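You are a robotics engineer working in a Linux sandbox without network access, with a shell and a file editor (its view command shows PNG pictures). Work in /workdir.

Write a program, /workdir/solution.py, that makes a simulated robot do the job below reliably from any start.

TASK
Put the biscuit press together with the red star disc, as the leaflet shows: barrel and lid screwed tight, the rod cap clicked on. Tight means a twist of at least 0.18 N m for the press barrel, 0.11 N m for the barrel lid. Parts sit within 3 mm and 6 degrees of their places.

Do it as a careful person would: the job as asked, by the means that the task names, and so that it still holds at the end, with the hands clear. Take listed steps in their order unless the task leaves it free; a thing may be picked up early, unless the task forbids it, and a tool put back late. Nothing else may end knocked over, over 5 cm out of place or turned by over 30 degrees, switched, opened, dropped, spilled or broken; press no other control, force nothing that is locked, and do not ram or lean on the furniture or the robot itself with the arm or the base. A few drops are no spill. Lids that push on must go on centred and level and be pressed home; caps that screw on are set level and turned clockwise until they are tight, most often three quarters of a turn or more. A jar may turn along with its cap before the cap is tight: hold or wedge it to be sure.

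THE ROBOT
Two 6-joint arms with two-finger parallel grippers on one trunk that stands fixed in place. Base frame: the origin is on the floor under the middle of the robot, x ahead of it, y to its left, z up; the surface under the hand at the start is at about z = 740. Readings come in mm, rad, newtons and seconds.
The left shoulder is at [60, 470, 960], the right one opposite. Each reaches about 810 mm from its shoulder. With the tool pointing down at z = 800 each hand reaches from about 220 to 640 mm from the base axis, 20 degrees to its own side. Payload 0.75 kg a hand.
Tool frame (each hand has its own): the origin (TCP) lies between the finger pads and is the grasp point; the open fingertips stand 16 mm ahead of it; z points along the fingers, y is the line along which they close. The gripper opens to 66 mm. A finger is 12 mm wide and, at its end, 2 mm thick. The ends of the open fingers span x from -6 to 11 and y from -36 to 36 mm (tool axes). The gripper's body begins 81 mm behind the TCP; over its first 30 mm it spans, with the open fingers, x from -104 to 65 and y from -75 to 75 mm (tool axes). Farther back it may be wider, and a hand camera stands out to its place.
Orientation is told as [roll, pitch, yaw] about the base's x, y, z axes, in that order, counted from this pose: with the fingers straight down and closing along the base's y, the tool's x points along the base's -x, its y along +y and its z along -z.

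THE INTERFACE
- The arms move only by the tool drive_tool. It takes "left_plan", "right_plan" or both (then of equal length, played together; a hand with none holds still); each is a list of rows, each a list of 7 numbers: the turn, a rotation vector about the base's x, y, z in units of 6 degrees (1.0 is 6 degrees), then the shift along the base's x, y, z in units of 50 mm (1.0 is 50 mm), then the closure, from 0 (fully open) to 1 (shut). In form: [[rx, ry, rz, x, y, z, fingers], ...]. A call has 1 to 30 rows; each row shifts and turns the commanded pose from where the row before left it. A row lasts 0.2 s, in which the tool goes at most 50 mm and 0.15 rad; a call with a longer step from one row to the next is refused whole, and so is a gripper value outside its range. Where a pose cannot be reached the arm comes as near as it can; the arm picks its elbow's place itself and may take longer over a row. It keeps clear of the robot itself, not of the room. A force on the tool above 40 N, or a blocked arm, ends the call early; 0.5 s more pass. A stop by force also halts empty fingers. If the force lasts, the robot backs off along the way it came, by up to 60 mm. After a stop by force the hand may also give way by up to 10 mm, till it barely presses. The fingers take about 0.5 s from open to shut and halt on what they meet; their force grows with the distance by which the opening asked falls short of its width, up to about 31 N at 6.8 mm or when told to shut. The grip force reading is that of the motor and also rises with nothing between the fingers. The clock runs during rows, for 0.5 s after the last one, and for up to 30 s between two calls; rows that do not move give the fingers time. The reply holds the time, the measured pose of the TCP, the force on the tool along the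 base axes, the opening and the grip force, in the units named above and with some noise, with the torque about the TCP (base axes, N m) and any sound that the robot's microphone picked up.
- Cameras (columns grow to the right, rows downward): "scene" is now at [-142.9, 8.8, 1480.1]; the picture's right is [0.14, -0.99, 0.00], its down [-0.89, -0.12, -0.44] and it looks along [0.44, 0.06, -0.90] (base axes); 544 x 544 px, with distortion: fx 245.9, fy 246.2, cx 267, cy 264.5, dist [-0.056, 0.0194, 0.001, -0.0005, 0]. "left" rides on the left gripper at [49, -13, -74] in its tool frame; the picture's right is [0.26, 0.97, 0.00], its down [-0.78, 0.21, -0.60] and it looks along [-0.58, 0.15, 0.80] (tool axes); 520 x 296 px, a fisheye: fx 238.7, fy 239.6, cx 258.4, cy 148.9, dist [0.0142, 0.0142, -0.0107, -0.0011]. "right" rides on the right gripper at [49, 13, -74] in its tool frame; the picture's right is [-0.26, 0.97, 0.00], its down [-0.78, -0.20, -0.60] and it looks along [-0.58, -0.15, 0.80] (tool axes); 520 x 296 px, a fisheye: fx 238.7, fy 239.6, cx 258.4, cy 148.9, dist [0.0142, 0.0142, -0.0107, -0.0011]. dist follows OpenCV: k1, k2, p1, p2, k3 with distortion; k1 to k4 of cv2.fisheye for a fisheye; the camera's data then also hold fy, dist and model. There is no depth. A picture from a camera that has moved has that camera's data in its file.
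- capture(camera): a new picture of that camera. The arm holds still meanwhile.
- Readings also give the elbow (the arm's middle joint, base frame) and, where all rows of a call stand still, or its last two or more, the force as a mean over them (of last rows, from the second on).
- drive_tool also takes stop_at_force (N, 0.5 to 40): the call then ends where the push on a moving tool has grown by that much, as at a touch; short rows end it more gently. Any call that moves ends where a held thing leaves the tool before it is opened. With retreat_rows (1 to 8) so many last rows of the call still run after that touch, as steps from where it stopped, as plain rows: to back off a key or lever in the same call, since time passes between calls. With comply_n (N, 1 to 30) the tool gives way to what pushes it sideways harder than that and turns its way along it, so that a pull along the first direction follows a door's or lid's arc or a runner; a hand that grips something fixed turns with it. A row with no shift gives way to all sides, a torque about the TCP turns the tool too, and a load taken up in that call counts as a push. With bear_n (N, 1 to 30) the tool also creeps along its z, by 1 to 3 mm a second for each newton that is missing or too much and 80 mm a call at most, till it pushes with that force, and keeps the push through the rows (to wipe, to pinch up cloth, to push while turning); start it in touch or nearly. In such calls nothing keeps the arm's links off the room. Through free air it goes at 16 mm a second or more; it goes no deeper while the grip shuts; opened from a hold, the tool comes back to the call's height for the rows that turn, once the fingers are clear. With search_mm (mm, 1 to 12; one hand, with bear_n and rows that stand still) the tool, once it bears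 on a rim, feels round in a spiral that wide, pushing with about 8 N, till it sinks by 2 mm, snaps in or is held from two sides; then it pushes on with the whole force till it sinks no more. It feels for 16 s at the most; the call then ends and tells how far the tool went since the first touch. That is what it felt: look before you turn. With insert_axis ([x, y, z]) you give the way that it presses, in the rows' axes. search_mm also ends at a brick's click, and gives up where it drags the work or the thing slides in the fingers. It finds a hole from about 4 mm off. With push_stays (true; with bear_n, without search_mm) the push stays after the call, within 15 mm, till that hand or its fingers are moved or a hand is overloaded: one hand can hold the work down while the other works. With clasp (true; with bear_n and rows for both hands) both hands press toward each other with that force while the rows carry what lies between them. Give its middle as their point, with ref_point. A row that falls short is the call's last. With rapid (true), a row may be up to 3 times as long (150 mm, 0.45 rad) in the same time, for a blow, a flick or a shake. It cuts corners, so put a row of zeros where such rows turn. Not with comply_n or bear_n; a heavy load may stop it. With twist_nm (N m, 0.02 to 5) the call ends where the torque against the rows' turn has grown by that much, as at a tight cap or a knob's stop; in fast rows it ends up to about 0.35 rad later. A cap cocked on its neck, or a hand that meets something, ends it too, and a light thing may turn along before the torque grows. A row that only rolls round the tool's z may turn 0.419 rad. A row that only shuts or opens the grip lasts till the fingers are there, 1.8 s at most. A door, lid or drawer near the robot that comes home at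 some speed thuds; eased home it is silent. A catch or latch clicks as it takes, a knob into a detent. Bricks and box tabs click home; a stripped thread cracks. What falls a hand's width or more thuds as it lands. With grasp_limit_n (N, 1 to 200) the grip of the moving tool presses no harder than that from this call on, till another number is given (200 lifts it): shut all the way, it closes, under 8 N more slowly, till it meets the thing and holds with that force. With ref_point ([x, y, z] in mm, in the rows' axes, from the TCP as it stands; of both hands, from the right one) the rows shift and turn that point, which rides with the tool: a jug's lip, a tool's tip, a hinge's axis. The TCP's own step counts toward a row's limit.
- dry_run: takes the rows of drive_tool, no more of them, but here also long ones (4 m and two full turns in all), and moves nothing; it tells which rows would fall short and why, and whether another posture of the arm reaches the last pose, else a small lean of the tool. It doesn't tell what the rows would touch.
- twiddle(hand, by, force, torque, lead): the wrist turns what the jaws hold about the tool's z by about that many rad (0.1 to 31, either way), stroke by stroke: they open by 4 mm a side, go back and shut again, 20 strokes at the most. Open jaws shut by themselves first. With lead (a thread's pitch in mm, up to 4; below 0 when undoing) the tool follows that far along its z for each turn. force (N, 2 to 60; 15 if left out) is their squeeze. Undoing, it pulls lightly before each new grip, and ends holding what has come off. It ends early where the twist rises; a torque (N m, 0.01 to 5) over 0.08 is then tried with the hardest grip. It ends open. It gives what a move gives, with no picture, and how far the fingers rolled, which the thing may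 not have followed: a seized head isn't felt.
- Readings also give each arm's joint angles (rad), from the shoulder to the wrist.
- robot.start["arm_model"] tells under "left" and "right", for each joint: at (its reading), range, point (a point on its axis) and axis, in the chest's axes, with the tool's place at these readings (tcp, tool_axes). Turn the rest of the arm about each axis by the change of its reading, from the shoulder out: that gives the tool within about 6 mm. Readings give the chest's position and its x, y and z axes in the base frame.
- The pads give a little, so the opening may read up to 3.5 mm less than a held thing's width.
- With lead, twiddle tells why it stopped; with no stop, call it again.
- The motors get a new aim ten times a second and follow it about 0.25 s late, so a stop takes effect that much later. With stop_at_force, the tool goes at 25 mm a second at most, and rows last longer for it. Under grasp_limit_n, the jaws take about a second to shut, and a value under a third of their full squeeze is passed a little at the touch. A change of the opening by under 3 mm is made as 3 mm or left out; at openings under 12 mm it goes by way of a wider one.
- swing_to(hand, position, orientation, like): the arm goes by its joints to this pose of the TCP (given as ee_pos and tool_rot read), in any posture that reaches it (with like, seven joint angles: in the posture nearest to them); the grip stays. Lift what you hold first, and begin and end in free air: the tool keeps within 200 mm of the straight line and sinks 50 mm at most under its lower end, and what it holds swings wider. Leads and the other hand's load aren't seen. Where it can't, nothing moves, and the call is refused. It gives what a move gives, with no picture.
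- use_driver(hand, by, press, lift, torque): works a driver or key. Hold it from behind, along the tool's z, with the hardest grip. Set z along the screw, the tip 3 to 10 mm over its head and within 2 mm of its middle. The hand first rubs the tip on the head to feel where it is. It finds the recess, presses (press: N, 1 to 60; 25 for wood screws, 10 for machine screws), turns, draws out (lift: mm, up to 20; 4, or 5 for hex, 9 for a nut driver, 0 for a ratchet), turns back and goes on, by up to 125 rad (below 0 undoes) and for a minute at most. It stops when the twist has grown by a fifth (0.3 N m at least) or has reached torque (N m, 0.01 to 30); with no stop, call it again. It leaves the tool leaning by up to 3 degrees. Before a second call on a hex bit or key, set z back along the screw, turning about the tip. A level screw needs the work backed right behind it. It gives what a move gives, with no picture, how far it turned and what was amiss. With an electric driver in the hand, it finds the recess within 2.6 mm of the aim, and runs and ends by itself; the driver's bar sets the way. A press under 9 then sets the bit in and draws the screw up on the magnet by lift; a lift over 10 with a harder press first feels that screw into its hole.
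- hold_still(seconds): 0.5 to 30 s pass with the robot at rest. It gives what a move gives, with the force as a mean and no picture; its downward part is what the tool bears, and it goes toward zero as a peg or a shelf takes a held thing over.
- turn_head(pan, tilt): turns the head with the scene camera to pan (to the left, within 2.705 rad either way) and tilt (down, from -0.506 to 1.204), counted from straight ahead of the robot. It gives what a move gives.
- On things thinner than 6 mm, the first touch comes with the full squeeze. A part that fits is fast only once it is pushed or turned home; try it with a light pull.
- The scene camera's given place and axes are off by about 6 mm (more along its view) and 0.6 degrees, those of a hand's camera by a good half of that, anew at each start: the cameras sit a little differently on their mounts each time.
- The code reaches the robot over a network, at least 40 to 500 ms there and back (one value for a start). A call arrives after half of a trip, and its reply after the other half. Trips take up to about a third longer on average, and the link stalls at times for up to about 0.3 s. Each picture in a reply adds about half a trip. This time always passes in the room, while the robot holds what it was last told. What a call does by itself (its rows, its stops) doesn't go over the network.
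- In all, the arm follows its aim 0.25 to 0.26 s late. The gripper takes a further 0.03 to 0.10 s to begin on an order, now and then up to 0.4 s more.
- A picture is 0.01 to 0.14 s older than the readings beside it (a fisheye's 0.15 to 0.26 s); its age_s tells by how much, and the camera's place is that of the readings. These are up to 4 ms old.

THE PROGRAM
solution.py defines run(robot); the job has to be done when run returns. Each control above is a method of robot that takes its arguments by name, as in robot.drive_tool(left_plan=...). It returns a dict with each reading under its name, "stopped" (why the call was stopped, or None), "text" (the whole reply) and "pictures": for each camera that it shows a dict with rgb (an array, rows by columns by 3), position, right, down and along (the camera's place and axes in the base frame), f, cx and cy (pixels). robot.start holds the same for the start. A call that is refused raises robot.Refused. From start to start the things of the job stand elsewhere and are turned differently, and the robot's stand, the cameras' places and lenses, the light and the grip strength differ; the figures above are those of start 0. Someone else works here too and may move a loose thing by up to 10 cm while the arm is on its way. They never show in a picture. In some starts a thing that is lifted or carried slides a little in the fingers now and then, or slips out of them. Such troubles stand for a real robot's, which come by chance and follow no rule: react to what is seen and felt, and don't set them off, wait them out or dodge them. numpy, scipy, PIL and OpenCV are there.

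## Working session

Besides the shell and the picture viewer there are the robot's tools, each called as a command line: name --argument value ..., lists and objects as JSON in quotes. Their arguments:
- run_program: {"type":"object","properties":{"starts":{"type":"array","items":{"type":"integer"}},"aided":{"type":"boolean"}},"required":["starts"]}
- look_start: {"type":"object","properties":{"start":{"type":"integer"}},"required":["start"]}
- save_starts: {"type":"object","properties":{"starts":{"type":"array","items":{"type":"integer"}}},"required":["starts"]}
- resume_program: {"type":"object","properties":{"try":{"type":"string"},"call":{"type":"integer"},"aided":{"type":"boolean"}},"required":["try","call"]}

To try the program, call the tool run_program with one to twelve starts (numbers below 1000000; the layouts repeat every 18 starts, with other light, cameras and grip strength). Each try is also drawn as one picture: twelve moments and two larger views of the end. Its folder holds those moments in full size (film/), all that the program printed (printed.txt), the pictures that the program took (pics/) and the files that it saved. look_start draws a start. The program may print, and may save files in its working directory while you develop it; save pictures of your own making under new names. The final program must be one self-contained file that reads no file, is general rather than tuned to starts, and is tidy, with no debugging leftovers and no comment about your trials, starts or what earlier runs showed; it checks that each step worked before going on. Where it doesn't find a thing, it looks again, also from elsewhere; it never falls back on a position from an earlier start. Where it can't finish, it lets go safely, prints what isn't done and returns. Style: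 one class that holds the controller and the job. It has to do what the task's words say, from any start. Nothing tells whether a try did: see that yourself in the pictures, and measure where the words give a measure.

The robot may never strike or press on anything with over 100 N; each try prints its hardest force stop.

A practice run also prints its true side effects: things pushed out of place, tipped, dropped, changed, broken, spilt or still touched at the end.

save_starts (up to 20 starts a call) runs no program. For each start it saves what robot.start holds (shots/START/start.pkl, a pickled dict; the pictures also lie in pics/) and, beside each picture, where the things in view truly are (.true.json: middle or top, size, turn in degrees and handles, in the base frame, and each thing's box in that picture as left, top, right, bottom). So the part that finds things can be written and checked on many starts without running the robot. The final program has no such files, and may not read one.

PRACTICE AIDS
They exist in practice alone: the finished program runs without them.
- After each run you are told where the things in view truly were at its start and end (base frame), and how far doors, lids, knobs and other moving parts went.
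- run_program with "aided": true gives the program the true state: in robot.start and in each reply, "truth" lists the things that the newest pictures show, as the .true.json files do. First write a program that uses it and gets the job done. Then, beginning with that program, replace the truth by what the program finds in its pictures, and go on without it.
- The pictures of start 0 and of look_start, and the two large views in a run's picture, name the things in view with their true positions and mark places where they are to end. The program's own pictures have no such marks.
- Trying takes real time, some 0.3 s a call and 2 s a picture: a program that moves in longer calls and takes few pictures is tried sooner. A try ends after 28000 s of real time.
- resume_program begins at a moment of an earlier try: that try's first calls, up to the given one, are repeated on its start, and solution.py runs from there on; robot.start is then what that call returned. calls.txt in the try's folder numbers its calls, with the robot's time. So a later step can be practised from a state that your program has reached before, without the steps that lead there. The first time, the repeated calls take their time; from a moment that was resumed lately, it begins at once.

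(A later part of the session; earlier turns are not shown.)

```bash
cd /workdir; cat src/c_find.py
```

```text
    # ---- Finding

    def map_table(self):
        """Finds the leaflet, and the table between it and the boards, in the scene camera's picture."""
        picture = develop(self.robot.capture(camera="scene")["pictures"]["scene"])
        pixels = project(picture, carry(inverse(picture.given), GROUND))
        classes = colour_classes(picture, table_colour(picture))
        bare = (blur(sample(classes["table"] * (picture.smooth[..., 0] < 240), pixels), 4) > 0.5).astype(np.uint8)
        extent = cv2.convexHull(cv2.findNonZero(cv2.morphologyEx(bare, cv2.MORPH_OPEN, np.ones((15, 15)))))
        self.beyond_table = grown(cv2.fillConvexPoly(np.ones_like(bare), extent, 0), 8) * (np.abs(GROUND[..., 1]) > 480)
        taken = cv2.morphologyEx(1 - bare, cv2.MORPH_CLOSE, np.ones((7, 7)))
        taken = grown(cv2.morphologyEx(taken, cv2.MORPH_OPEN, np.ones((61, 61))), 2)
        self.bare_table = (1 - taken) * (np.abs(GROUND[..., 1]) < 520)
        paper = sample(classes["white"], pixels)
        grid = np.stack(np.meshgrid(*[np.arange(-260, 261, CELL)] * 2, [0], indexing="ij"), -1)[:, :, 0]
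        best = (0.5, None)
        for yaw in np.arange(-30, 31, 2) * DEG:
            depth, side, _ = np.moveaxis(grid @ turn(yaw * UP), -1, 0)
            low, side = (depth > 0) & (depth < 40), np.abs(side)
            zones = [(1.0, low & (side < 205)), (-0.7, (depth < 0) & (depth > -20) & (side < 205)),
                     (0.3, low & (side > 180) & (side < 210)), (-0.6, low & (side > 215) & (side < 245))]
            merit = cv2.filter2D(paper, -1, sum(weight * zone / zone.sum() for weight, zone in zones),
                                 borderType=cv2.BORDER_CONSTANT)
            foot = GROUND.reshape(-1, 3)[merit.argmax()]
            best = max(best, (merit.max(), pose(turn(yaw * UP), foot)), key=lambda option: option[0])
        if best[1] is not None:
            self.put("leaflet", None, best[1], np.diag([18, 12, 3, 1 * DEG, 1 * DEG, 2 * DEG])**2)

    def open_ground(self):
        """The mask of the table as far as it is within reach and not behind the leaflet."""
        mask = (np.min([spacing_from(arm.shoulder) for arm in self.arms.values()], 0) < 720) > self.beyond_table
        if "leaflet" in self.bodies:
            depth, side, _ = np.moveaxis(carry(inverse(self.where("leaflet")), GROUND), -1, 0)
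            mask &= (depth < 30) | (np.abs(side) > 200 + 0.15 * depth)
        return mask

    def colours(self, picture):
        if picture.classes is None:
            if picture.hand not in self.table_colours:
                self.table_colours[picture.hand] = table_colour(picture)
            picture.classes = colour_classes(picture, self.table_colours[picture.hand])
        return picture.classes

    def unclaimed(self, picture, name):
        """The mask of the pixels that show neither a hand nor another part."""
        pieces = [corners for corners, _ in self.blockers(name, picture.camera, picture.hand)[1]]
        for other in (self.bodies.keys() & PROFILES.keys()) - {name, *self.riders(name)}:
            pieces += part_pieces(other, self.relative(other, picture.camera)[0])
        return 1 - grown(cover(picture, pieces), 1)

    def candidates(self, picture, free, name):
        """Points on the sight lines to the patches that may be a part's mark, each with its height on the part."""
        mark, classes, points = MARKS[name], self.colours(picture), GROUND + 18 * UP
        pixels = project(picture, carry(inverse(self.where(picture.camera)), points))
        signs = [(mark.colour, mark.radius, (mark.low + mark.high) / 2, classes["table"] + classes["wood"])]
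        if name == "grip":  # on a board, only its hole gives it away
            signs.insert(0, ("hole", 4, mark.high, 0.45 * classes["wood"]))
        for colour, radius, height, around in signs:
            patch, around = (sample(plan * free.astype(np.float32), pixels, cv2.BORDER_CONSTANT)
                             for plan in (classes[colour], around))
            response = blur(patch, 0.55 * radius) - blur(patch, 1.3 * radius)
            response *= ramp(blur(around, 2 * radius), 0.15, 0.4) * self.open_ground() * in_picture(picture, pixels)
            peaks = (response > 0.08) & (response == cv2.dilate(response, np.ones((9, 9))))
            yield from ((point, height) for point in points[peaks][np.argsort(-response[peaks])[:4]])

    def evidence(self, picture, free, name, fit):
        """How well a fit and the picture explain each other; nothing if the colours are wrong."""
        if (fit is None or fit.merit < 0.35
                or in_picture(picture, project(picture, carry(fit.pose, SKINS[name]))).mean() < 0.8):
            return 0
        mark, classes = MARKS[name], self.colours(picture)
        patch = cover(picture, [carry(fit.pose, drum(mark.radius, mark.low, mark.high))]) > 0
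        whole = cover(picture, part_pieces(name, fit.pose))
        around = grown(whole, 5) > grown(whole, 2)
        own, ground = classes[mark.colour], classes["table"] + classes["wood"]
        if free[whole > 0].mean() < 0.75 or ground[around].mean() < 0.33 or (own * free)[patch].mean() < mark.share:
            return 0
        found = self.where(picture.camera) @ fit.pose
        rise = found[2, 2]
        alike = np.maximum(own, 1 - free) if name == "grip" else own
        if alike[around].mean() > 0.27 and (name in ("cap", "piston") or name == "grip" and rise < 0.7):
            return 0  # it is the corner of a shadow, a board or the leaflet
        top = fit.pose @ shift(z=HEIGHT[name])
        if name == "lid" and abs(rise) < 0.5 and inverse(top)[2, 3] > 0:
            middle, rim = np.median(shades(picture, top, (14, 26)), axis=1)
            if middle < 0.65 * rim:
                return 0  # what is taken for its top is its mouth
        facing = (fit.normals @ circle(1, 0)[:6, :2].T)**4
        if (fit.support @ facing / facing.sum(0)).min() < 0.66 * fit.score and name != "rod":
            return 0  # it is borne out by edges of one direction only
        drawn = np.zeros_like(whole)
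        drawn[tuple(fit.pixels.round().astype(int).T[::-1])] = 1
        edges = picture.edges * grown(whole, 2) * free
        explained = (edges * grown(drawn, 1)).sum() / edges.sum()
        evidence = (fit.merit + 0.04 * (rise > np.cos(10 * DEG))) * fit.count / (fit.count + 30) * (0.4 + explained)
        return evidence - max(evidence - LEAST_EVIDENCE, 0) * (1 - self.credit(name, found))

    def credit(self, name, part):
        """How much a sighting of a part counts: less where earlier ones weren't borne out from near."""
        middle = carry(part, UP[None] * HEIGHT[name] / 2)[0]
        return 0.3**sum(other == name and np.linalg.norm((place - middle)[:2]) < 35 for other, place in self.let_downs)

    def detect(self, picture, name, least=LEAST_EVIDENCE):
        """Looks all over a picture for a part that lies loose, in any way that it may lie."""
        mark, camera, free = MARKS[name], self.where(picture.camera), self.unclaimed(picture, name)
        best = None
        for point, height in self.candidates(picture, free, name):
            spread = slack(5, 5, 3 if len(mark.tilts) == 1 else 8, height)
            ray = unit(point - camera[:3, 3])
            for axis in resting_axes(mark.tilts):
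                guess = pose(align(UP, axis)) @ shift(z=-height)
                rise = BOARD_Z - carry(guess, SKINS[name])[:, 2].min() - camera[2, 3]
                guess = shift(*(camera[:3, 3] + ray * rise / ray[2])) @ guess
                along = np.r_[ray @ guess[:3, :3], 0, 0, 0]
                fit = self.match(picture, name, inverse(camera) @ guess, spread + 12**2 * np.outer(along, along))
                evidence = self.evidence(picture, free, name, fit)
                if evidence > least:
                    best, least = fit, evidence
            if best and least > SURE_EVIDENCE:
                break
        self.last_fit = best
        if best:
            self.enter(picture, name, best)
            self.bodies[name].evidence = least
        return best is not None

    def enter(self, picture, name, fit):
        """Takes in a part that was detected, afresh unless it lies as it was thought to."""
        found, as_known = self.where(picture.camera) @ fit.pose, False
        if name in self.bodies and self.bodies[name].parent is None:
            known = self.where(name)
            same = found @ END_OVER_END.get(name, np.eye(4)) if found[:3, 2] @ known[:3, 2] < -0.7 else found
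            same = pose(align(known[:3, 2], same[:3, 2]) @ known[:3, :3], same[:3, 3])
            change, found = inverse(found) @ same, same
            fit.pose, fit.information = fit.pose @ change, adjoint(change).T @ fit.information @ adjoint(change)
            as_known = np.linalg.norm((found - known)[:3, 3]) < 40 and angle(found[:3, 2], known[:3, 2]) < 12 * DEG
        if not (as_known and self.fuse(picture, name, fit)):
            self.put(name, None, found, slack(60, 60, 30), STANDING if name == "racked rod" else None)
            self.fuse(picture, name, fit)
            self.settle(name)

    def scan(self, hand, names):
        """Checks the named parts in a new picture, and looks for better places for those in doubt."""
        picture = self.take_picture(hand)
        for name in [name for name in names if name in self.bodies]:
            fit = self.track(picture, name)
            evidence = self.evidence(picture, self.unclaimed(picture, name), name, fit)
            if evidence > LEAST_EVIDENCE and self.fuse(picture, name, fit):
                body = self.bodies[name]
                body.evidence = max(evidence, body.evidence) + 0.05 * self.credit(name, self.where(name))
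        for name in names:
            if self.certainty(name) < SURE_EVIDENCE:
                self.detect(picture, name, max(self.certainty(name), LEAST_EVIDENCE))
        if "leaflet" in self.bodies:
            free = 1 - grown(1 - self.unclaimed(picture, "leaflet"), 4)
            picture.maps = [maps * free for maps in picture.maps]
            self.sight_edges(picture, "leaflet", 5, 2 * DEG)

    def certainty(self, name):
        return self.bodies[name].evidence if name in self.bodies else 0

    def settle(self, name):
        """Tells the filter that a part rests on the table or a board; the ring and the rod stand upright."""
        part = self.where(name)
        floor, doubt = {"ring": (TABLE_Z, 1), "racked rod": (BOARD_Z, 1)}.get(name, (BOARD_Z + 5 * ("disc" in name), 5))
        resting = shift(z=floor - carry(part, SKINS[name])[:, 2].min()) @ part
        row = np.r_[part[2, :3], 0, 0, 0] / doubt
        information = np.outer(row, row)
        if len(MARKS[name].tilts) == 1 and part[2, 2] > np.cos(12 * DEG):
            resting = pose(align(part[:3, 2], UP) @ part[:3, :3], (*part[:2, 3], floor))
            information[3:5, 3:5] += np.eye(2) / (0.4 * doubt * DEG)**2
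        self.correct(name, None, resting, information)

    def overviews(self):
        """Brings the hands in turn to poses from which they overlook the table."""
        for x, y, lean in SURVEY:
            for hand in HANDS:
                side = np.sign(self.arms[hand].shoulder[1])
                tool = pose(turn([0, -lean * DEG, 0]) @ TOOL_DOWN, (x, y * side, 1000))
                q, cost = self.rate_poses(hand, tool[None, None], OPEN, self.obstacles(hand, other_arm=False))
                if np.isfinite(cost[0]) and not self.riders(hand):
                    self.make_room(hand, tool[:3, 3])
                    self.set_fingers(hand, OPEN)
                    self.travel(hand, q[0])
                    yield hand

    def survey(self):
        """Calibrates the cameras, maps the table and finds the parts."""
        for hand in HANDS:
            self.set_fingers(hand, OPEN)
            self.sight_edges(self.take_picture(hand), hand, 0.25, 0.2 * DEG)
            self.swing_by_robot(hand, self.home(hand))
        self.map_table()
        for count, hand in enumerate(self.overviews()):
            self.scan(hand, AT_THE_START)
            if count >= 3 and min(map(self.certainty, AT_THE_START)) > LEAST_EVIDENCE + 0.05:
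                break

    def views_of(self, point, distances):
        """Brings a free hand to look down on a point from several sides."""
        free = [hand for hand in HANDS if not self.riders(hand)]
        hand = min(free, key=lambda side: np.linalg.norm(self.where(side)[:3, 3] - point))
        self.make_room(hand, point)
        x, y, _ = self.arms[hand].shoulder - point
        for aside in (0, 55 * DEG, -55 * DEG):
            if self.watch(hand, point, np.arctan2(y, x) + aside, 2, distances, (0, 12, 24)):
                yield hand

    def find_loose(self, name):
        """Looks for a part round its last place, and then all over the table."""
        views = self.overviews()
        self.base_placed &= name != self.base
        if name in self.bodies:
            self.attach(name, None)
            self.bodies[name].play = STANDING if name == "racked rod" else free_play(name)
            views = chain(self.views_of(np.r_[self.middle(name)[:2], BOARD_Z], (290, 330)), views)
        for hand in views:
            self.scan(hand, [name])
            if self.certainty(name) > GOOD_EVIDENCE:
                break
        if not self.certainty(name):
            if name in SEATS:  # the press is the place to look next
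                self.put(name, self.base, shift(z=SEATS[name].end), SEATS[name].play)
            raise RuntimeError(f"the {name} can't be found")
        self.bodies[name].evidence = SURE_EVIDENCE

    def seat(self, name, local, doubt):
        """Tells the filter that a part is on the press, at a pose whose height is known to `doubt`."""
        self.put(name, self.base, local, 6 * SEATS[name].play + slack(0, doubt, 0), SEATS[name].play)
        self.bodies[name].evidence = SURE_EVIDENCE

    def find_on_press(self, name):
        """Looks for a part on the press: where it should be, else wherever it may have come to rest there."""
        if name == "disc":  # its edges hardly show down in the ring, so it is checked by colour and by touch
            self.seat(name, shift(z=20), 0.3)
            return True
        body = self.bodies[name]
        guesses = [(body.local, LEAST_SCORE + 0.05)] if body.parent == self.base else []
        guesses += [(shift(z=z), GOOD_SCORE) for z in np.arange(SEATS[name].low + 3, SEATS[name].entry + 8, 9)]
        point, last = carry(self.where(self.base) @ guesses[0][0], UP[None] * HEIGHT[name] / 2)[0], self.where(name)
        near = [hand for hand in HANDS if np.linalg.norm(self.where(hand + " camera")[:3, 3] - point) < 270]
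        near.sort(key=lambda hand: np.linalg.norm(self.where(hand)[:3, 3] - point))
        press_seen = False
        for hand in chain(near, self.views_of(point, (190, 220, 250))):
            picture, fits = self.take_picture(hand), []
            press_seen |= bool(self.observe(picture, self.base))
            for guess, least in guesses:
                self.seat(name, guess, 2.5)
                fit = self.track(picture, name)
                if fit and fit.count > 50 and fit.score > least:
                    fits.append((fit.merit - least, guess, fit))
                    if least < GOOD_SCORE and fit.score > GOOD_SCORE + 0.05:
                        break
            if fits and press_seen:
                _, guess, fit = max(fits, key=lambda option: option[0])
                self.seat(name, guess, 2.5)
                if self.fuse(picture, name, fit):
                    return True
            self.put(name, None, last, free_play(name))
        if not press_seen:
            self.attach(name, body.parent)
            self.doubt(self.base, "has gone")
        return False

    def locate(self, name):
        """Looks for a part unless its place is well known."""
        if self.certainty(name) > GOOD_EVIDENCE:
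            return
        near = name in SEATS and name in self.bodies and np.linalg.norm(self.relative(name, self.base)[0][:2, 3]) < 40
        if not (near and self.find_on_press(name)):
            self.find_loose(name)

    def doubt(self, name, trouble):
        """Gives up on the present attempt; the part will be looked for in the next."""
        self.bodies[name].evidence = 0
        raise RuntimeError(f"the {name} {trouble}")

    def let_down(self, name):
        self.let_downs.append((name, self.middle(name)))
        self.doubt(name, "isn't as it was seen")

    def free_spot(self, radius, cost, ignore):
        """The spot of least cost among those with bare table all round; the ignored parts are about to move."""
        bare = self.bare_table.copy()
        for name in (self.bodies.keys() & PROFILES.keys()) - set(ignore):
            shadow = (carry(self.where(name), SKINS[name]) - GROUND[0, 0])[:, 1::-1] / CELL
            cv2.fillConvexPoly(bare, cv2.convexHull(shadow.astype(np.int32)), 0)
        room = CELL * cv2.distanceTransform(np.pad(bare, 1), cv2.DIST_L2, 5)[1:-1, 1:-1]
        cost = cost + 3 * np.maximum(radius + 30 - room, 0) + 20 * np.maximum(radius + 12 - room, 0)
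        return GROUND.reshape(-1, 3)[cost.argmin()]
```

```bash
cd /workdir; cat src/b_shapes.py
```

```text
# The hand in its own frame. A finger's y counts from half the opening.
FINGER = np.array([(-1.3, 0, 16.5), (8.4, 0, 16.5), (-1.3, 2, 16.5), (8.4, 2, 16.5),
                   (-28, 7, -58), (27, 7, -58), (-28, 29, -58), (27, 33, -56),
                   (-25, 7, -74), (25, 7, -74), (-25, 28, -74), (25, 28, -74)], float)
FINGER_EDGES = np.array([[(8.14, 1.93, 17.5), (16.81, 19.76, -25)],
                         [(-1.17, 0.15, 15), (-21.67, 5.79, -42)]])
HAND_BOXES = np.array([[(-25, -76, -105), (25, 76, -72)], [(25, -24, -90), (66, 24, -68)],
                       [(-118, -24, -152), (-25, 24, -95)], [(-42, -42, -245), (42, 42, -105)]], float)
CAMERA_MOUNTS = {
    hand: pose(Rotation.from_matrix(np.array([[-0.2558 * s, 0.9667, 0.0], [-0.7758, -0.2052 * s, -0.5967],
                                              [-0.5768, -0.1527 * s, 0.8025]]).T).as_matrix(),
               (48.56, 12.85 * s, -74.0))
    for hand, s in zip(HANDS, (-1, 1))}

# All parts are turned shapes: (radius, height, whether the corner shows as an edge), anticlockwise.
FOOT = [(0, 0, 0), (42, 0, 1), (42, 2.5, 1), (27.5, 16.5, 1), (27.5, 40, 1), (24.5, 40, 1), (24.5, 30, 0),
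        (23.2, 30, 0), (23.2, 82.6, 1), (25.5, 82.6, 1), (25.5, 109.8, 1), (23.2, 109.8, 1)]
PROFILES = {name: np.array(corners, float) for name, corners in {
    "ring": [(19, 0, 0), (42, 0, 1), (42, 2.5, 1), (27.5, 16.5, 1), (27.5, 40, 1), (24.5, 40, 1),
             (24.5, 18.2, 1), (19, 15.7, 1)],
    "disc": [(0, 0, 0), (22.9, 0.5, 1), (22.7, 7.8, 1), (0, 8, 0)],
    "barrel": [(20.7, 0, 1), (23.2, 0, 1), (23.2, 54.6, 1), (25.5, 54.6, 1), (25.5, 81.8, 1),
               (23.2, 81.8, 1), (23.2, 100, 1), (20.7, 100, 1)],
    "piston": [(0, 0, 0), (20, 0, 1), (20, 13, 1), (11, 13, 1), (11, 38, 1), (7.7, 38, 1), (5, 35.4, 1),
               (5, 10, 0), (0, 10, 0)],
    "rod": [(0, 0, 0), (5, 0, 1), (5, 125.5, 1), (3.3, 125.5, 1), (3.3, 159, 1), (0, 159, 0)],
    "socket": [(5.5, 0, 0), (11, 0, 1), (11, 30, 1), (5.5, 30, 0)],
    "racked rod": [(0, 0, 0), (11, 0, 1), (11, 30, 1), (5, 30, 0), (5, 125.5, 1), (3.3, 125.5, 1), (3.3, 159, 1),
                   (0, 159, 0)],
    "lid": [(24.5, 0, 1), (27.5, 0, 1), (27.5, 20, 1), (5.4, 20, 1), (5.4, 16, 0), (24.5, 16, 0)],
    "grip": [(3.6, 0, 1), (19, 0, 1), (23, 4, 1), (23, 20, 1), (19, 24, 1), (3.6, 24, 1)],
    "cap": [(3.6, 0, 0), (10, 0, 1), (10, 15, 1), (9, 16, 1), (0, 16, 0), (0, 10, 0), (3.6, 10, 0)],
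    "open press": FOOT + [(23.2, 128, 1), (20.7, 128, 1), (20.7, 28, 0), (0, 28, 0)],
    "closed press": FOOT + [(23.2, 116, 0), (27.5, 116, 1), (27.5, 136, 1), (5.4, 136, 1), (5.4, 28, 0), (0, 28, 0)],
    "plunger": [(0, 0, 0), (5, 0, 1), (5, 126, 0), (19, 126, 1), (23, 130, 1), (23, 146, 1), (19, 150, 1),
                (3.3, 150, 1), (3.3, 159, 1), (0, 159, 0)],
}.items()}
PROFILES["blue disc"] = PROFILES["yellow disc"] = PROFILES["disc"]
RADIUS = {name: profile[:, 0].max() for name, profile in PROFILES.items()}
HEIGHT = {name: profile[:, 1].max() for name, profile in PROFILES.items()}


def box_corners(box):
    return np.array([(x, y, z) for x in box[:, 0] for y in box[:, 1] for z in box[:, 2]])


def hand_pieces(width):
    """The corners of the convex pieces of a hand, the two fingers first."""
    finger = FINGER + (0, width / 2, 0)
    return [finger, finger * (1, -1, 1)] + [box_corners(box) for box in HAND_BOXES]


def outline(profile, eye, pitch):
    """Points, tangents and outward normals along a part's rims and contours, `pitch` rad apart as seen from eye."""
    corners = profile[:, :2]
    sides = np.roll(corners, -1, axis=0) - corners
    facing = unit(sides[:, ::-1] * (1, -1))
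    rows = []
    for i, (r, z, shows) in enumerate(profile):
        if shows:
            spacing = pitch * max(np.linalg.norm(eye - z * UP), 40)
            around = np.linspace(0, 2 * np.pi, max(12, int(2 * np.pi * r / spacing)), endpoint=False)
            normal = unit(facing[i] + facing[i - 1])
            rows += [(a, r, z, 0, 0, 1, *normal) for a in around]
        if sides[i, 1] > 1 and r > 0:
            cosine = (r - facing[i, 1] / facing[i, 0] * (eye[2] - z)) / (np.hypot(*eye[:2]) + 1e-6)
            if abs(cosine) < 1:
                count = max(1, int(angle(eye - z * UP, eye - (z + sides[i, 1]) * UP) / pitch))
                along = corners[i] + sides[i] * ((np.arange(count) + 0.5) / count)[:, None]
                for a in np.arctan2(eye[1], eye[0]) + np.arccos(cosine) * np.array([-1, 1]):
                    rows += [(a, *point, *unit(sides[i]), 0, *facing[i]) for point in along]
    a, r, z, dr, dz, da, nr, nz = np.array(rows).T[..., None]
    out, side = np.hstack([np.cos(a), np.sin(a), 0 * a]), np.hstack([-np.sin(a), np.cos(a), 0 * a])
    return r * out + z * UP, dr * out + dz * UP + da * side, nr * out + nz * UP


def behind_part(profile, points, eye):
    """Which points (in the part's frame) the part hides from eye."""
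    ray = (eye - points)[:, None]
    corners = profile[:, :2]
    sides = np.roll(corners, -1, axis=0) - corners
    climb = np.where(np.abs(ray[..., 2]) < 1e-3, 1e-3, ray[..., 2])
    first, rate = (corners[:, 1] - points[:, 2:]) / climb, sides[:, 1] / climb
    start = points[:, None, :2] + first[..., None] * ray[..., :2]
    step = rate[..., None] * ray[..., :2]
    a = (step**2).sum(-1) - sides[:, 0]**2 + 1e-12
    b = (start * step).sum(-1) - corners[:, 0] * sides[:, 0]
    square = b * b - a * ((start**2).sum(-1) - corners[:, 0]**2)
    along = (np.sqrt(np.abs(square)) * np.array([-1, 1])[:, None, None] - b) / a
    distance = first + along * rate
    return ((square > 0) & (along > 0) & (along < 1) & (distance > 0) & (distance < 1)).any((0, 2))


def behind_piece(corners, points, eye, margin):
    """Which points a convex piece, grown by margin, hides from eye."""
    planes = ConvexHull(corners).equations
    height = points @ planes[:, :3].T + planes[:, 3] - margin
    rate = (eye - points) @ planes[:, :3].T + 1e-12
    enter = np.where(rate < 0, -height / rate, 0).max(1, initial=0)
    return enter < np.where(rate > 0, -height / rate, 1).min(1, initial=1)


def project(picture, points):
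    """Pixels of points given in the camera's frame."""
    x, y, z = np.moveaxis(points, -1, 0)
    k = picture.dist
    if picture.model == "fisheye":
        r = np.hypot(x, y) + 1e-9
        off = np.minimum(np.arctan2(r, z), 1.4)
        scale = off * np.polyval([*k[::-1], 1], off * off) / r
        u, v = x * scale, y * scale
    else:
        x, y = x / z, y / z
        r2 = x * x + y * y
        scale = np.polyval([k[4], k[1], k[0], 1], r2)
        u = x * scale + 2 * k[2] * x * y + k[3] * (r2 + 2 * x * x)
        v = y * scale + k[2] * (r2 + 2 * y * y) + 2 * k[3] * x * y
    return np.stack([u * picture.f + picture.cx, v * picture.fy + picture.cy], -1)


def sample(image, pixels, border=cv2.BORDER_REPLICATE):
    pixels = pixels.astype(np.float32)
    return cv2.remap(image, pixels[..., 0], pixels[..., 1], cv2.INTER_CUBIC, borderMode=border)


def in_picture(picture, pixels):
    size = np.array(picture.rgb.shape[1::-1])
    inside = ((pixels > 3) & (pixels < size - 4)).all(-1)
    return inside & (np.linalg.norm(pixels - (picture.cx, picture.cy), axis=-1) < 255)


def find_edges(image):
    """A smoothed copy of an image, its thinned edges, and coarse and fine edge maps for 12 directions."""
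    smooth = cv2.GaussianBlur(image.astype(np.float32), (0, 0), 0.7)
    toned = 20 * np.sqrt(smooth + 8)
    dx, dy = cv2.Sobel(toned, -1, 1, 0) / 8, cv2.Sobel(toned, -1, 0, 1) / 8
    xx, xy, yy = (dx * dx).sum(2), (dx * dy).sum(2), (dy * dy).sum(2)
    way = 0.5 * np.arctan2(2 * xy, xx - yy)
    power = 0.5 * (xx + yy + np.hypot(xx - yy, 2 * xy))
    rows, columns = np.indices(power.shape, dtype=np.float32)
    edges = power / (power + 49)
    for side in (-1, 1):
        edges *= power >= cv2.remap(power, columns + side * np.cos(way), rows + side * np.sin(way), 1)
    layers = [edges * np.exp(-(np.sin(way - k * np.pi / 12) / 0.28)**2 / 2) for k in range(12)]
    maps = [np.array([np.minimum(cv2.GaussianBlur(layer, (0, 0), width) * 2.5 * width, 1) for layer in layers])
            for width in (2.2, 1.0)]
    return {"smooth": smooth, "edges": edges, "maps": maps}


def develop(shot):
    """A picture with its given pose and its edges."""
    axes = Rotation.from_matrix(np.array([shot["right"], shot["down"], shot["along"]]).T)
    return Record(**shot, **find_edges(shot["rgb"]), given=pose(axes.as_matrix(), shot["position"]),
                  red=None, filtered=False, classes=None)


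def red_only(picture):
    """The picture as seen through a filter that leaves only the edges of red things."""
    if picture.red is None:
        redness = np.maximum(picture.rgb @ np.array([[0.7], [-1.4], [0.7]]) + 60, 50)
        picture.red = Record(**{**vars(picture), **find_edges(np.repeat(redness, 3, axis=2)), "filtered": True})
    return picture.red


def edge_candidates(picture, pixels, normals, reach):
    """Offsets and weights of the colour steps found along each normal."""
    steps = np.arange(-reach - 1, reach + 1.01, 0.25)
    line = pixels[:, None] + normals[:, None] * steps[:, None]
    across = normals[:, None, ::-1] * (1, -1)
    colours = sum(sample(picture.smooth, line + side * across) for side in (-1, 0, 1)) / 3
    slope = np.linalg.norm(colours[:, 4:] - colours[:, :-4], axis=2)
    before, here, after = slope[:, :-2], slope[:, 1:-1], slope[:, 2:]
    peak = (here > before) & (here >= after)
    offsets = steps[3:-3] + 0.125 * peak * (before - after) / np.minimum(before + after - 2 * here, -1e-6)
    return offsets, peak * here**2 / (here**2 + 12**2)


def skin(profile, spacing=7.0):
    """Points all over a part's surface."""
    corners = profile[:, :2]
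    rings = np.vstack([np.linspace(a, b, int(np.linalg.norm(b - a) / spacing) + 1, endpoint=False)
                       for a, b in zip(corners, np.roll(corners, -1, axis=0))])
    return np.array([(r * np.cos(a), r * np.sin(a), z) for r, z in rings
                     for a in np.linspace(0, 2 * np.pi, int(2 * np.pi * r / spacing) + 1, endpoint=False)])


def circle(radius, height):
    around = np.arange(12) * np.pi / 6
    return np.stack([radius * np.cos(around), radius * np.sin(around), 0 * around + height], -1)


def drum(radius, low, high):
    return np.vstack([circle(radius, low), circle(radius, high)])


def grasp_pose(hold, spin, lean):
    """Tool poses in a part's frame for a way of holding it."""
    spin, lean = np.broadcast_arrays(spin, lean)
    rotation = turn(spin[..., None] * UP) @ TOOL_DOWN @ turn(lean[..., None] * (0, 1, 0))
    return pose(rotation, hold.height * UP) @ shift(*-hold.point)


def spread_at(pivot, spread):
    """The covariance of a small move that is given by its six spreads in a frame `pivot`."""
    return adjoint(pivot) @ np.diag(np.square(spread)) @ adjoint(pivot).T


def slack(sideways, along, tilt, height=0.0):
    """The covariance of a part's move: across and along its axis, and by degrees about a point on that axis."""
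    return spread_at(shift(z=height), [sideways, sideways, along, tilt * DEG, tilt * DEG, 1e-3])


def free_play(name):
    return slack(1.5, 1.5, 2, HEIGHT.get(name, 0) / 2)


def ramp(values, zero, one):
    return np.clip((values - zero) / (one - zero), 0, 1)


def table_colour(picture):
    """The colour of the table, which is the greenest large thing in the work area."""
    pixels = project(picture, carry(inverse(picture.given), GROUND[30:250:3, 70:-70:3].reshape(-1, 3)))
    colours = sample(picture.smooth, pixels[in_picture(picture, pixels)][None])[0]
    colours = colours[colours[:, 1] > 0.4 * np.percentile(colours[:, 1], 80)]
    order = np.argsort(colours[:, 1] / (colours[:, 0] + 1))
    return np.median(colours[order[int(0.7 * len(order)):int(0.9 * len(order))]], 0)


def colour_classes(picture, table):
    """How much each pixel looks like each colour, judged against the table's."""
    r, g, b = np.moveaxis(np.log((picture.smooth + 4) / (table + 4)), -1, 0)
    warm, cold = r - g, b - g
    grey = ramp(warm, 0.02, 0.07) * ramp(warm, 0.45, 0.28) * ramp(cold, -0.01, 0.05)
    yellow = ramp(cold + 0.8 * np.abs(warm), -0.06, -0.14) * ramp(g, -0.3, 0.0)
    dark = ramp(g, -0.8, -1.3)
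    return {"table": ramp(np.hypot(warm, cold), 0.11, 0.06) * (1 - dark),
            "wood": ramp(warm, 0.03, 0.09) * ramp(cold, 0.0, -0.05) * (1 - dark),
            "metal": np.maximum(grey, dark), "white": grey * ramp(g, -0.3, 0.0), "hole": ramp(g, 0.25, -0.4),
            "black": np.maximum(grey * ramp(g, 0.0, -0.15), dark), "yellow": yellow,
            "red": ramp(warm, 0.45, 0.7) * ramp(cold, -0.35, -0.15),
            "teal": ramp(warm, -0.15, -0.3) * ramp(cold, 0.45, 0.3),
            "blue": ramp(cold, 0.3, 0.5) * ramp(warm, 0.0, -0.1),
            "brown": ramp(warm, 0.25, 0.38) * ramp(cold, -0.12, -0.25) * ramp(g, 0.15, -0.1)}


def cover(picture, pieces):
    """The mask of the pixels that convex pieces cover; their corners are given in the camera's frame."""
    mask = np.zeros(picture.rgb.shape[:2], np.uint8)
    for corners in pieces:
        points = np.linspace(corners[:, None], corners[None], 5).reshape(-1, 3)
        pixels = project(picture, points[points[:, 2] > 1]).round().astype(np.int32)
        if len(pixels):
            cv2.fillConvexPoly(mask, cv2.convexHull(pixels), 1)
    return mask


def part_pieces(name, seen):
    corners = PROFILES[name][:, :2]
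    return [carry(seen, np.vstack([circle(*a), circle(*b)])) for a, b in zip(corners, corners[1:]) if b[1] > a[1]]


def shades(picture, top, radii):
    """The brightness round circles on a face whose pose is given in the camera's frame."""
    return sample(picture.smooth.mean(2), project(picture, carry(top, np.array([circle(r, 0) for r in radii]))))


def grown(mask, pixels):
    return cv2.dilate(mask, np.ones((2 * pixels + 1,) * 2, np.uint8))


def blur(plan, radius):
    return cv2.GaussianBlur(plan.astype(np.float32), (0, 0), radius / CELL)


def spacing_from(point):
    """How far each cell of the ground is from a point, seen from above."""
    return np.linalg.norm((GROUND - point)[..., :2], axis=-1)


def resting_axes(tilts):
    """Directions that a part's axis may have, for tilts from the vertical in degrees."""
    return [np.array([np.sin(tilt) * np.cos(a), np.sin(tilt) * np.sin(a), np.cos(tilt)])
            for tilt in np.array(tilts) * DEG
            for a in np.linspace(0, 2 * np.pi, 1 + int(13 * np.sin(tilt)), endpoint=False)]


def resting_poses(name, spot):
    """The ways in which a part can be put down at a spot."""
    tilts = {"barrel": (0, 90), "lid": (0, 90), "piston": (0, 110), "cap": (0, 102), "rod": (90,)}.get(name, (0,))
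    poses = [pose(align(UP, axis), spot) @ shift(z=-HEIGHT[name] / 2) for axis in resting_axes(tilts)]
    return [shift(z=spot[2] - carry(part, SKINS[name])[:, 2].min()) @ part for part in poses]


CELL = 2.0
GROUND = np.stack(np.broadcast_arrays(np.arange(200, 780, CELL)[:, None], np.arange(-590, 590, CELL), TABLE_Z), -1)
LEAFLET = np.array([(0, -210, 0), (0, 210, 0), (96.5, 210, 265), (96.5, -210, 265)])
SKINS = {name: skin(profile) for name, profile in PROFILES.items()}
SKINS["leaflet"] = np.vstack([np.linspace(np.linspace(*LEAFLET[:2], 43), np.linspace(*LEAFLET[:1:-1], 43), 29)
                              .reshape(-1, 3) + (depth, 0, 0) for depth in (-2, 30, 70)])

# How each part is spotted: the colour of a patch on it, the share of the patch that shows it, the patch's
# radius and extent, and the tilts to try.
MARKS = {name: Record(colour=colour, share=share, radius=radius, low=low, high=high, tilts=tilts)
         for name, (colour, share, radius, low, high, tilts) in {
             "disc": ("red", 0.55, 22, 0, 8, (0,)),
             "blue disc": ("blue", 0.55, 22, 0, 8, (0,)),
             "yellow disc": ("yellow", 0.55, 22, 0, 8, (0,)),
             "barrel": ("teal", 0.28, 19, 60, 77, (90, 0, 180)),
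             "lid": ("teal", 0.55, 26, 0, 20, (0, 18, 180, 90)),
             "ring": ("metal", 0.5, 30, 0, 36, (0,)),
             "piston": ("white", 0.55, 16, 2, 22, (0, 22, 108, 180)),
             "racked rod": ("brown", 0.55, 10, 0, 28, (0,)),
             "grip": ("wood", 0.55, 21, 2, 24, (0, 26, 90)),
             "cap": ("black", 0.45, 9, 1, 15, (0, 28, 90)),
             "rod": ("metal", 0.55, 4, 20, 120, (90, 0)),
             "open press": ("teal", 0.28, 19, 88, 105, (0,)),
             "closed press": ("teal", 0.55, 24, 116, 136, (0,)),
         }.items()}
AT_THE_START = list(MARKS)[:10]

SPINS = np.arange(0, 360, 15) * DEG
FLAT_LEANS = (-12, 0, -24, 12)
STEEP_LEANS = (0, -12, 12, -24, 24, -36, 36, -48, 48, -60, 60)
SIDE_LEANS = (-90, 90, -75, 75, -105, 105)
BACK_LEANS = (-120, 120, -132, 132, -138, 138, -144, 144)


def way_to_hold(radius, height, point, standoff, leans):
    """The pads meet a radius at a height on the part's axis, at a point of the tool; the best lean is first."""
    return Record(radius=radius, height=height, point=np.array(point, float), standoff=standoff, leans=leans)


# The holds with which a part can be put in its place.
HOLDS = {
    "ring": [way_to_hold(27.5, 32, (3, 0, 6), 24, STEEP_LEANS)],
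    "disc": [way_to_hold(23, 5.2, (3.5, 0, 14.5), 12, (0, -8, 8))],
    "barrel": [way_to_hold(25.5, 64, (3, 0, 7), 40, (60, 50, -60, 72, -50, -72, 85, -85, -36, -24, -12, 0))],
    "piston": [way_to_hold(11, 31, (3, 0, 9), 22, FLAT_LEANS + SIDE_LEANS)],
    "rod": [way_to_hold(3.3, 140, (3, 0, 6), 32, (12, 6, 0, 18, 24, -6, 32, -12, 40)),
            way_to_hold(3.3, 140, (3.5, 0, 13.5), 25, (-60, 60) + SIDE_LEANS[:4])],
    "lid": [way_to_hold(27.5, 14, (2, 0, 9), 20, FLAT_LEANS), way_to_hold(27.5, 10, (3, 0, 9), 34, SIDE_LEANS)],
    "grip": [way_to_hold(23, 14, (3, 0, 9), 24, FLAT_LEANS), way_to_hold(23, 12, (3, 0, 9), 30, SIDE_LEANS)],
    "cap": [way_to_hold(10, 10, (3, 0, 11), 18, FLAT_LEANS), way_to_hold(10, 8, (3.5, 0, 12), 18, SIDE_LEANS)],
    "open press": [way_to_hold(25.5, 96, (3, 0, 7), 40, (-48, -60, 48, 60, -36, 36))],
    "closed press": [way_to_hold(27.5, 126, (3, 0, 7), 40, (-48, -60, 48, 60, -36, 36))],
}
SCREWING_HOLDS = {"barrel": way_to_hold(23.2, 88, (1.5, 0, 15), 24, (0,)),
                  "lid": way_to_hold(27.5, 10, (1.5, 0, 15), 22, (0,))}
OVER_THE_CAP = way_to_hold(10, 23, (3.5, 0, 16.5), 10, (0,))
OVER_THE_DISC = way_to_hold(5, 49, (3.5, 0, 16.5), 14, (0,))

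# The holds with which a part can at least be moved.
SPARE_HOLDS = {name: [way_to_hold(hold.radius, hold.height, hold.point, hold.standoff,
                                  STEEP_LEANS + SIDE_LEANS + BACK_LEANS) for hold in holds]
               for name, holds in HOLDS.items()}
SPARE_HOLDS["barrel"] += [way_to_hold(23.2, height, (3, 0, 7), 40, SIDE_LEANS) for height in (42, 28, 16, 90)]
SPARE_HOLDS["piston"].append(way_to_hold(20, 6.5, (3, 0, 9), 30, SIDE_LEANS + BACK_LEANS))
SPARE_HOLDS["rod"].append(way_to_hold(5, 80, (3.5, 0, 13), 20, SIDE_LEANS))

# Heights of each part's underside over the ring's foot: where it comes onto the press, the lowest that the
# hand takes it, and the range in which it sits; then the degrees by which it may lean there, and its play.
SEATS = {name: Record(entry=entry, end=end, low=low, high=high, lean=lean * DEG, play=play)
         for name, (entry, end, low, high, lean, play) in {
             "disc": (40, 37, 12, 34, 12, slack(0.4, 0.3, 0.6, 4)),
             "barrel": (40, 35, 25, 38, 8, slack(0.25, 0.3, 0.4, 6)),
             "piston": (128, 106, 25, 120, 9, slack(0.3, 0.8, 0.9, 6)),
             "rod": (150, 41, 37, 45, 4, slack(0.12, 0.4, 0.9, -7)),
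             "lid": (200, 124, 113, 127.5, 8, slack(0.25, 0.3, 0.5, 6)),
             "grip": (200, 167, 163, 171.5, 8, slack(0.2, 0.4, 0.6, 12)),
             "cap": (200, 191, 187, 198, 8, slack(0.25, 0.4, 0.6, 8)),
         }.items()}
END_OVER_END = {name: pose(TOOL_DOWN, HEIGHT[name] * UP) for name in ("cap", "rod")}  # their ends look alike
STANDING = slack(1.5, 0.07, 0.1)
BEARINGS = np.array([85, 40, 125]) * DEG  # from ahead toward its own side: where a hand watches from
SEARCH = [np.zeros(2)] * 2 + [np.sqrt(k) * np.array([np.cos(2.4 * k), np.sin(2.4 * k)]) for k in range(1, 8)]
SURVEY = ((300, 230, -6), (340, 230, 14), (300, 70, 0), (370, 340, 12), (380, 80, 20), (300, 340, -10),
          (270, 140, -18), (430, 220, 28), (330, 470, 0), (450, 430, 24), (480, 130, 30))
```

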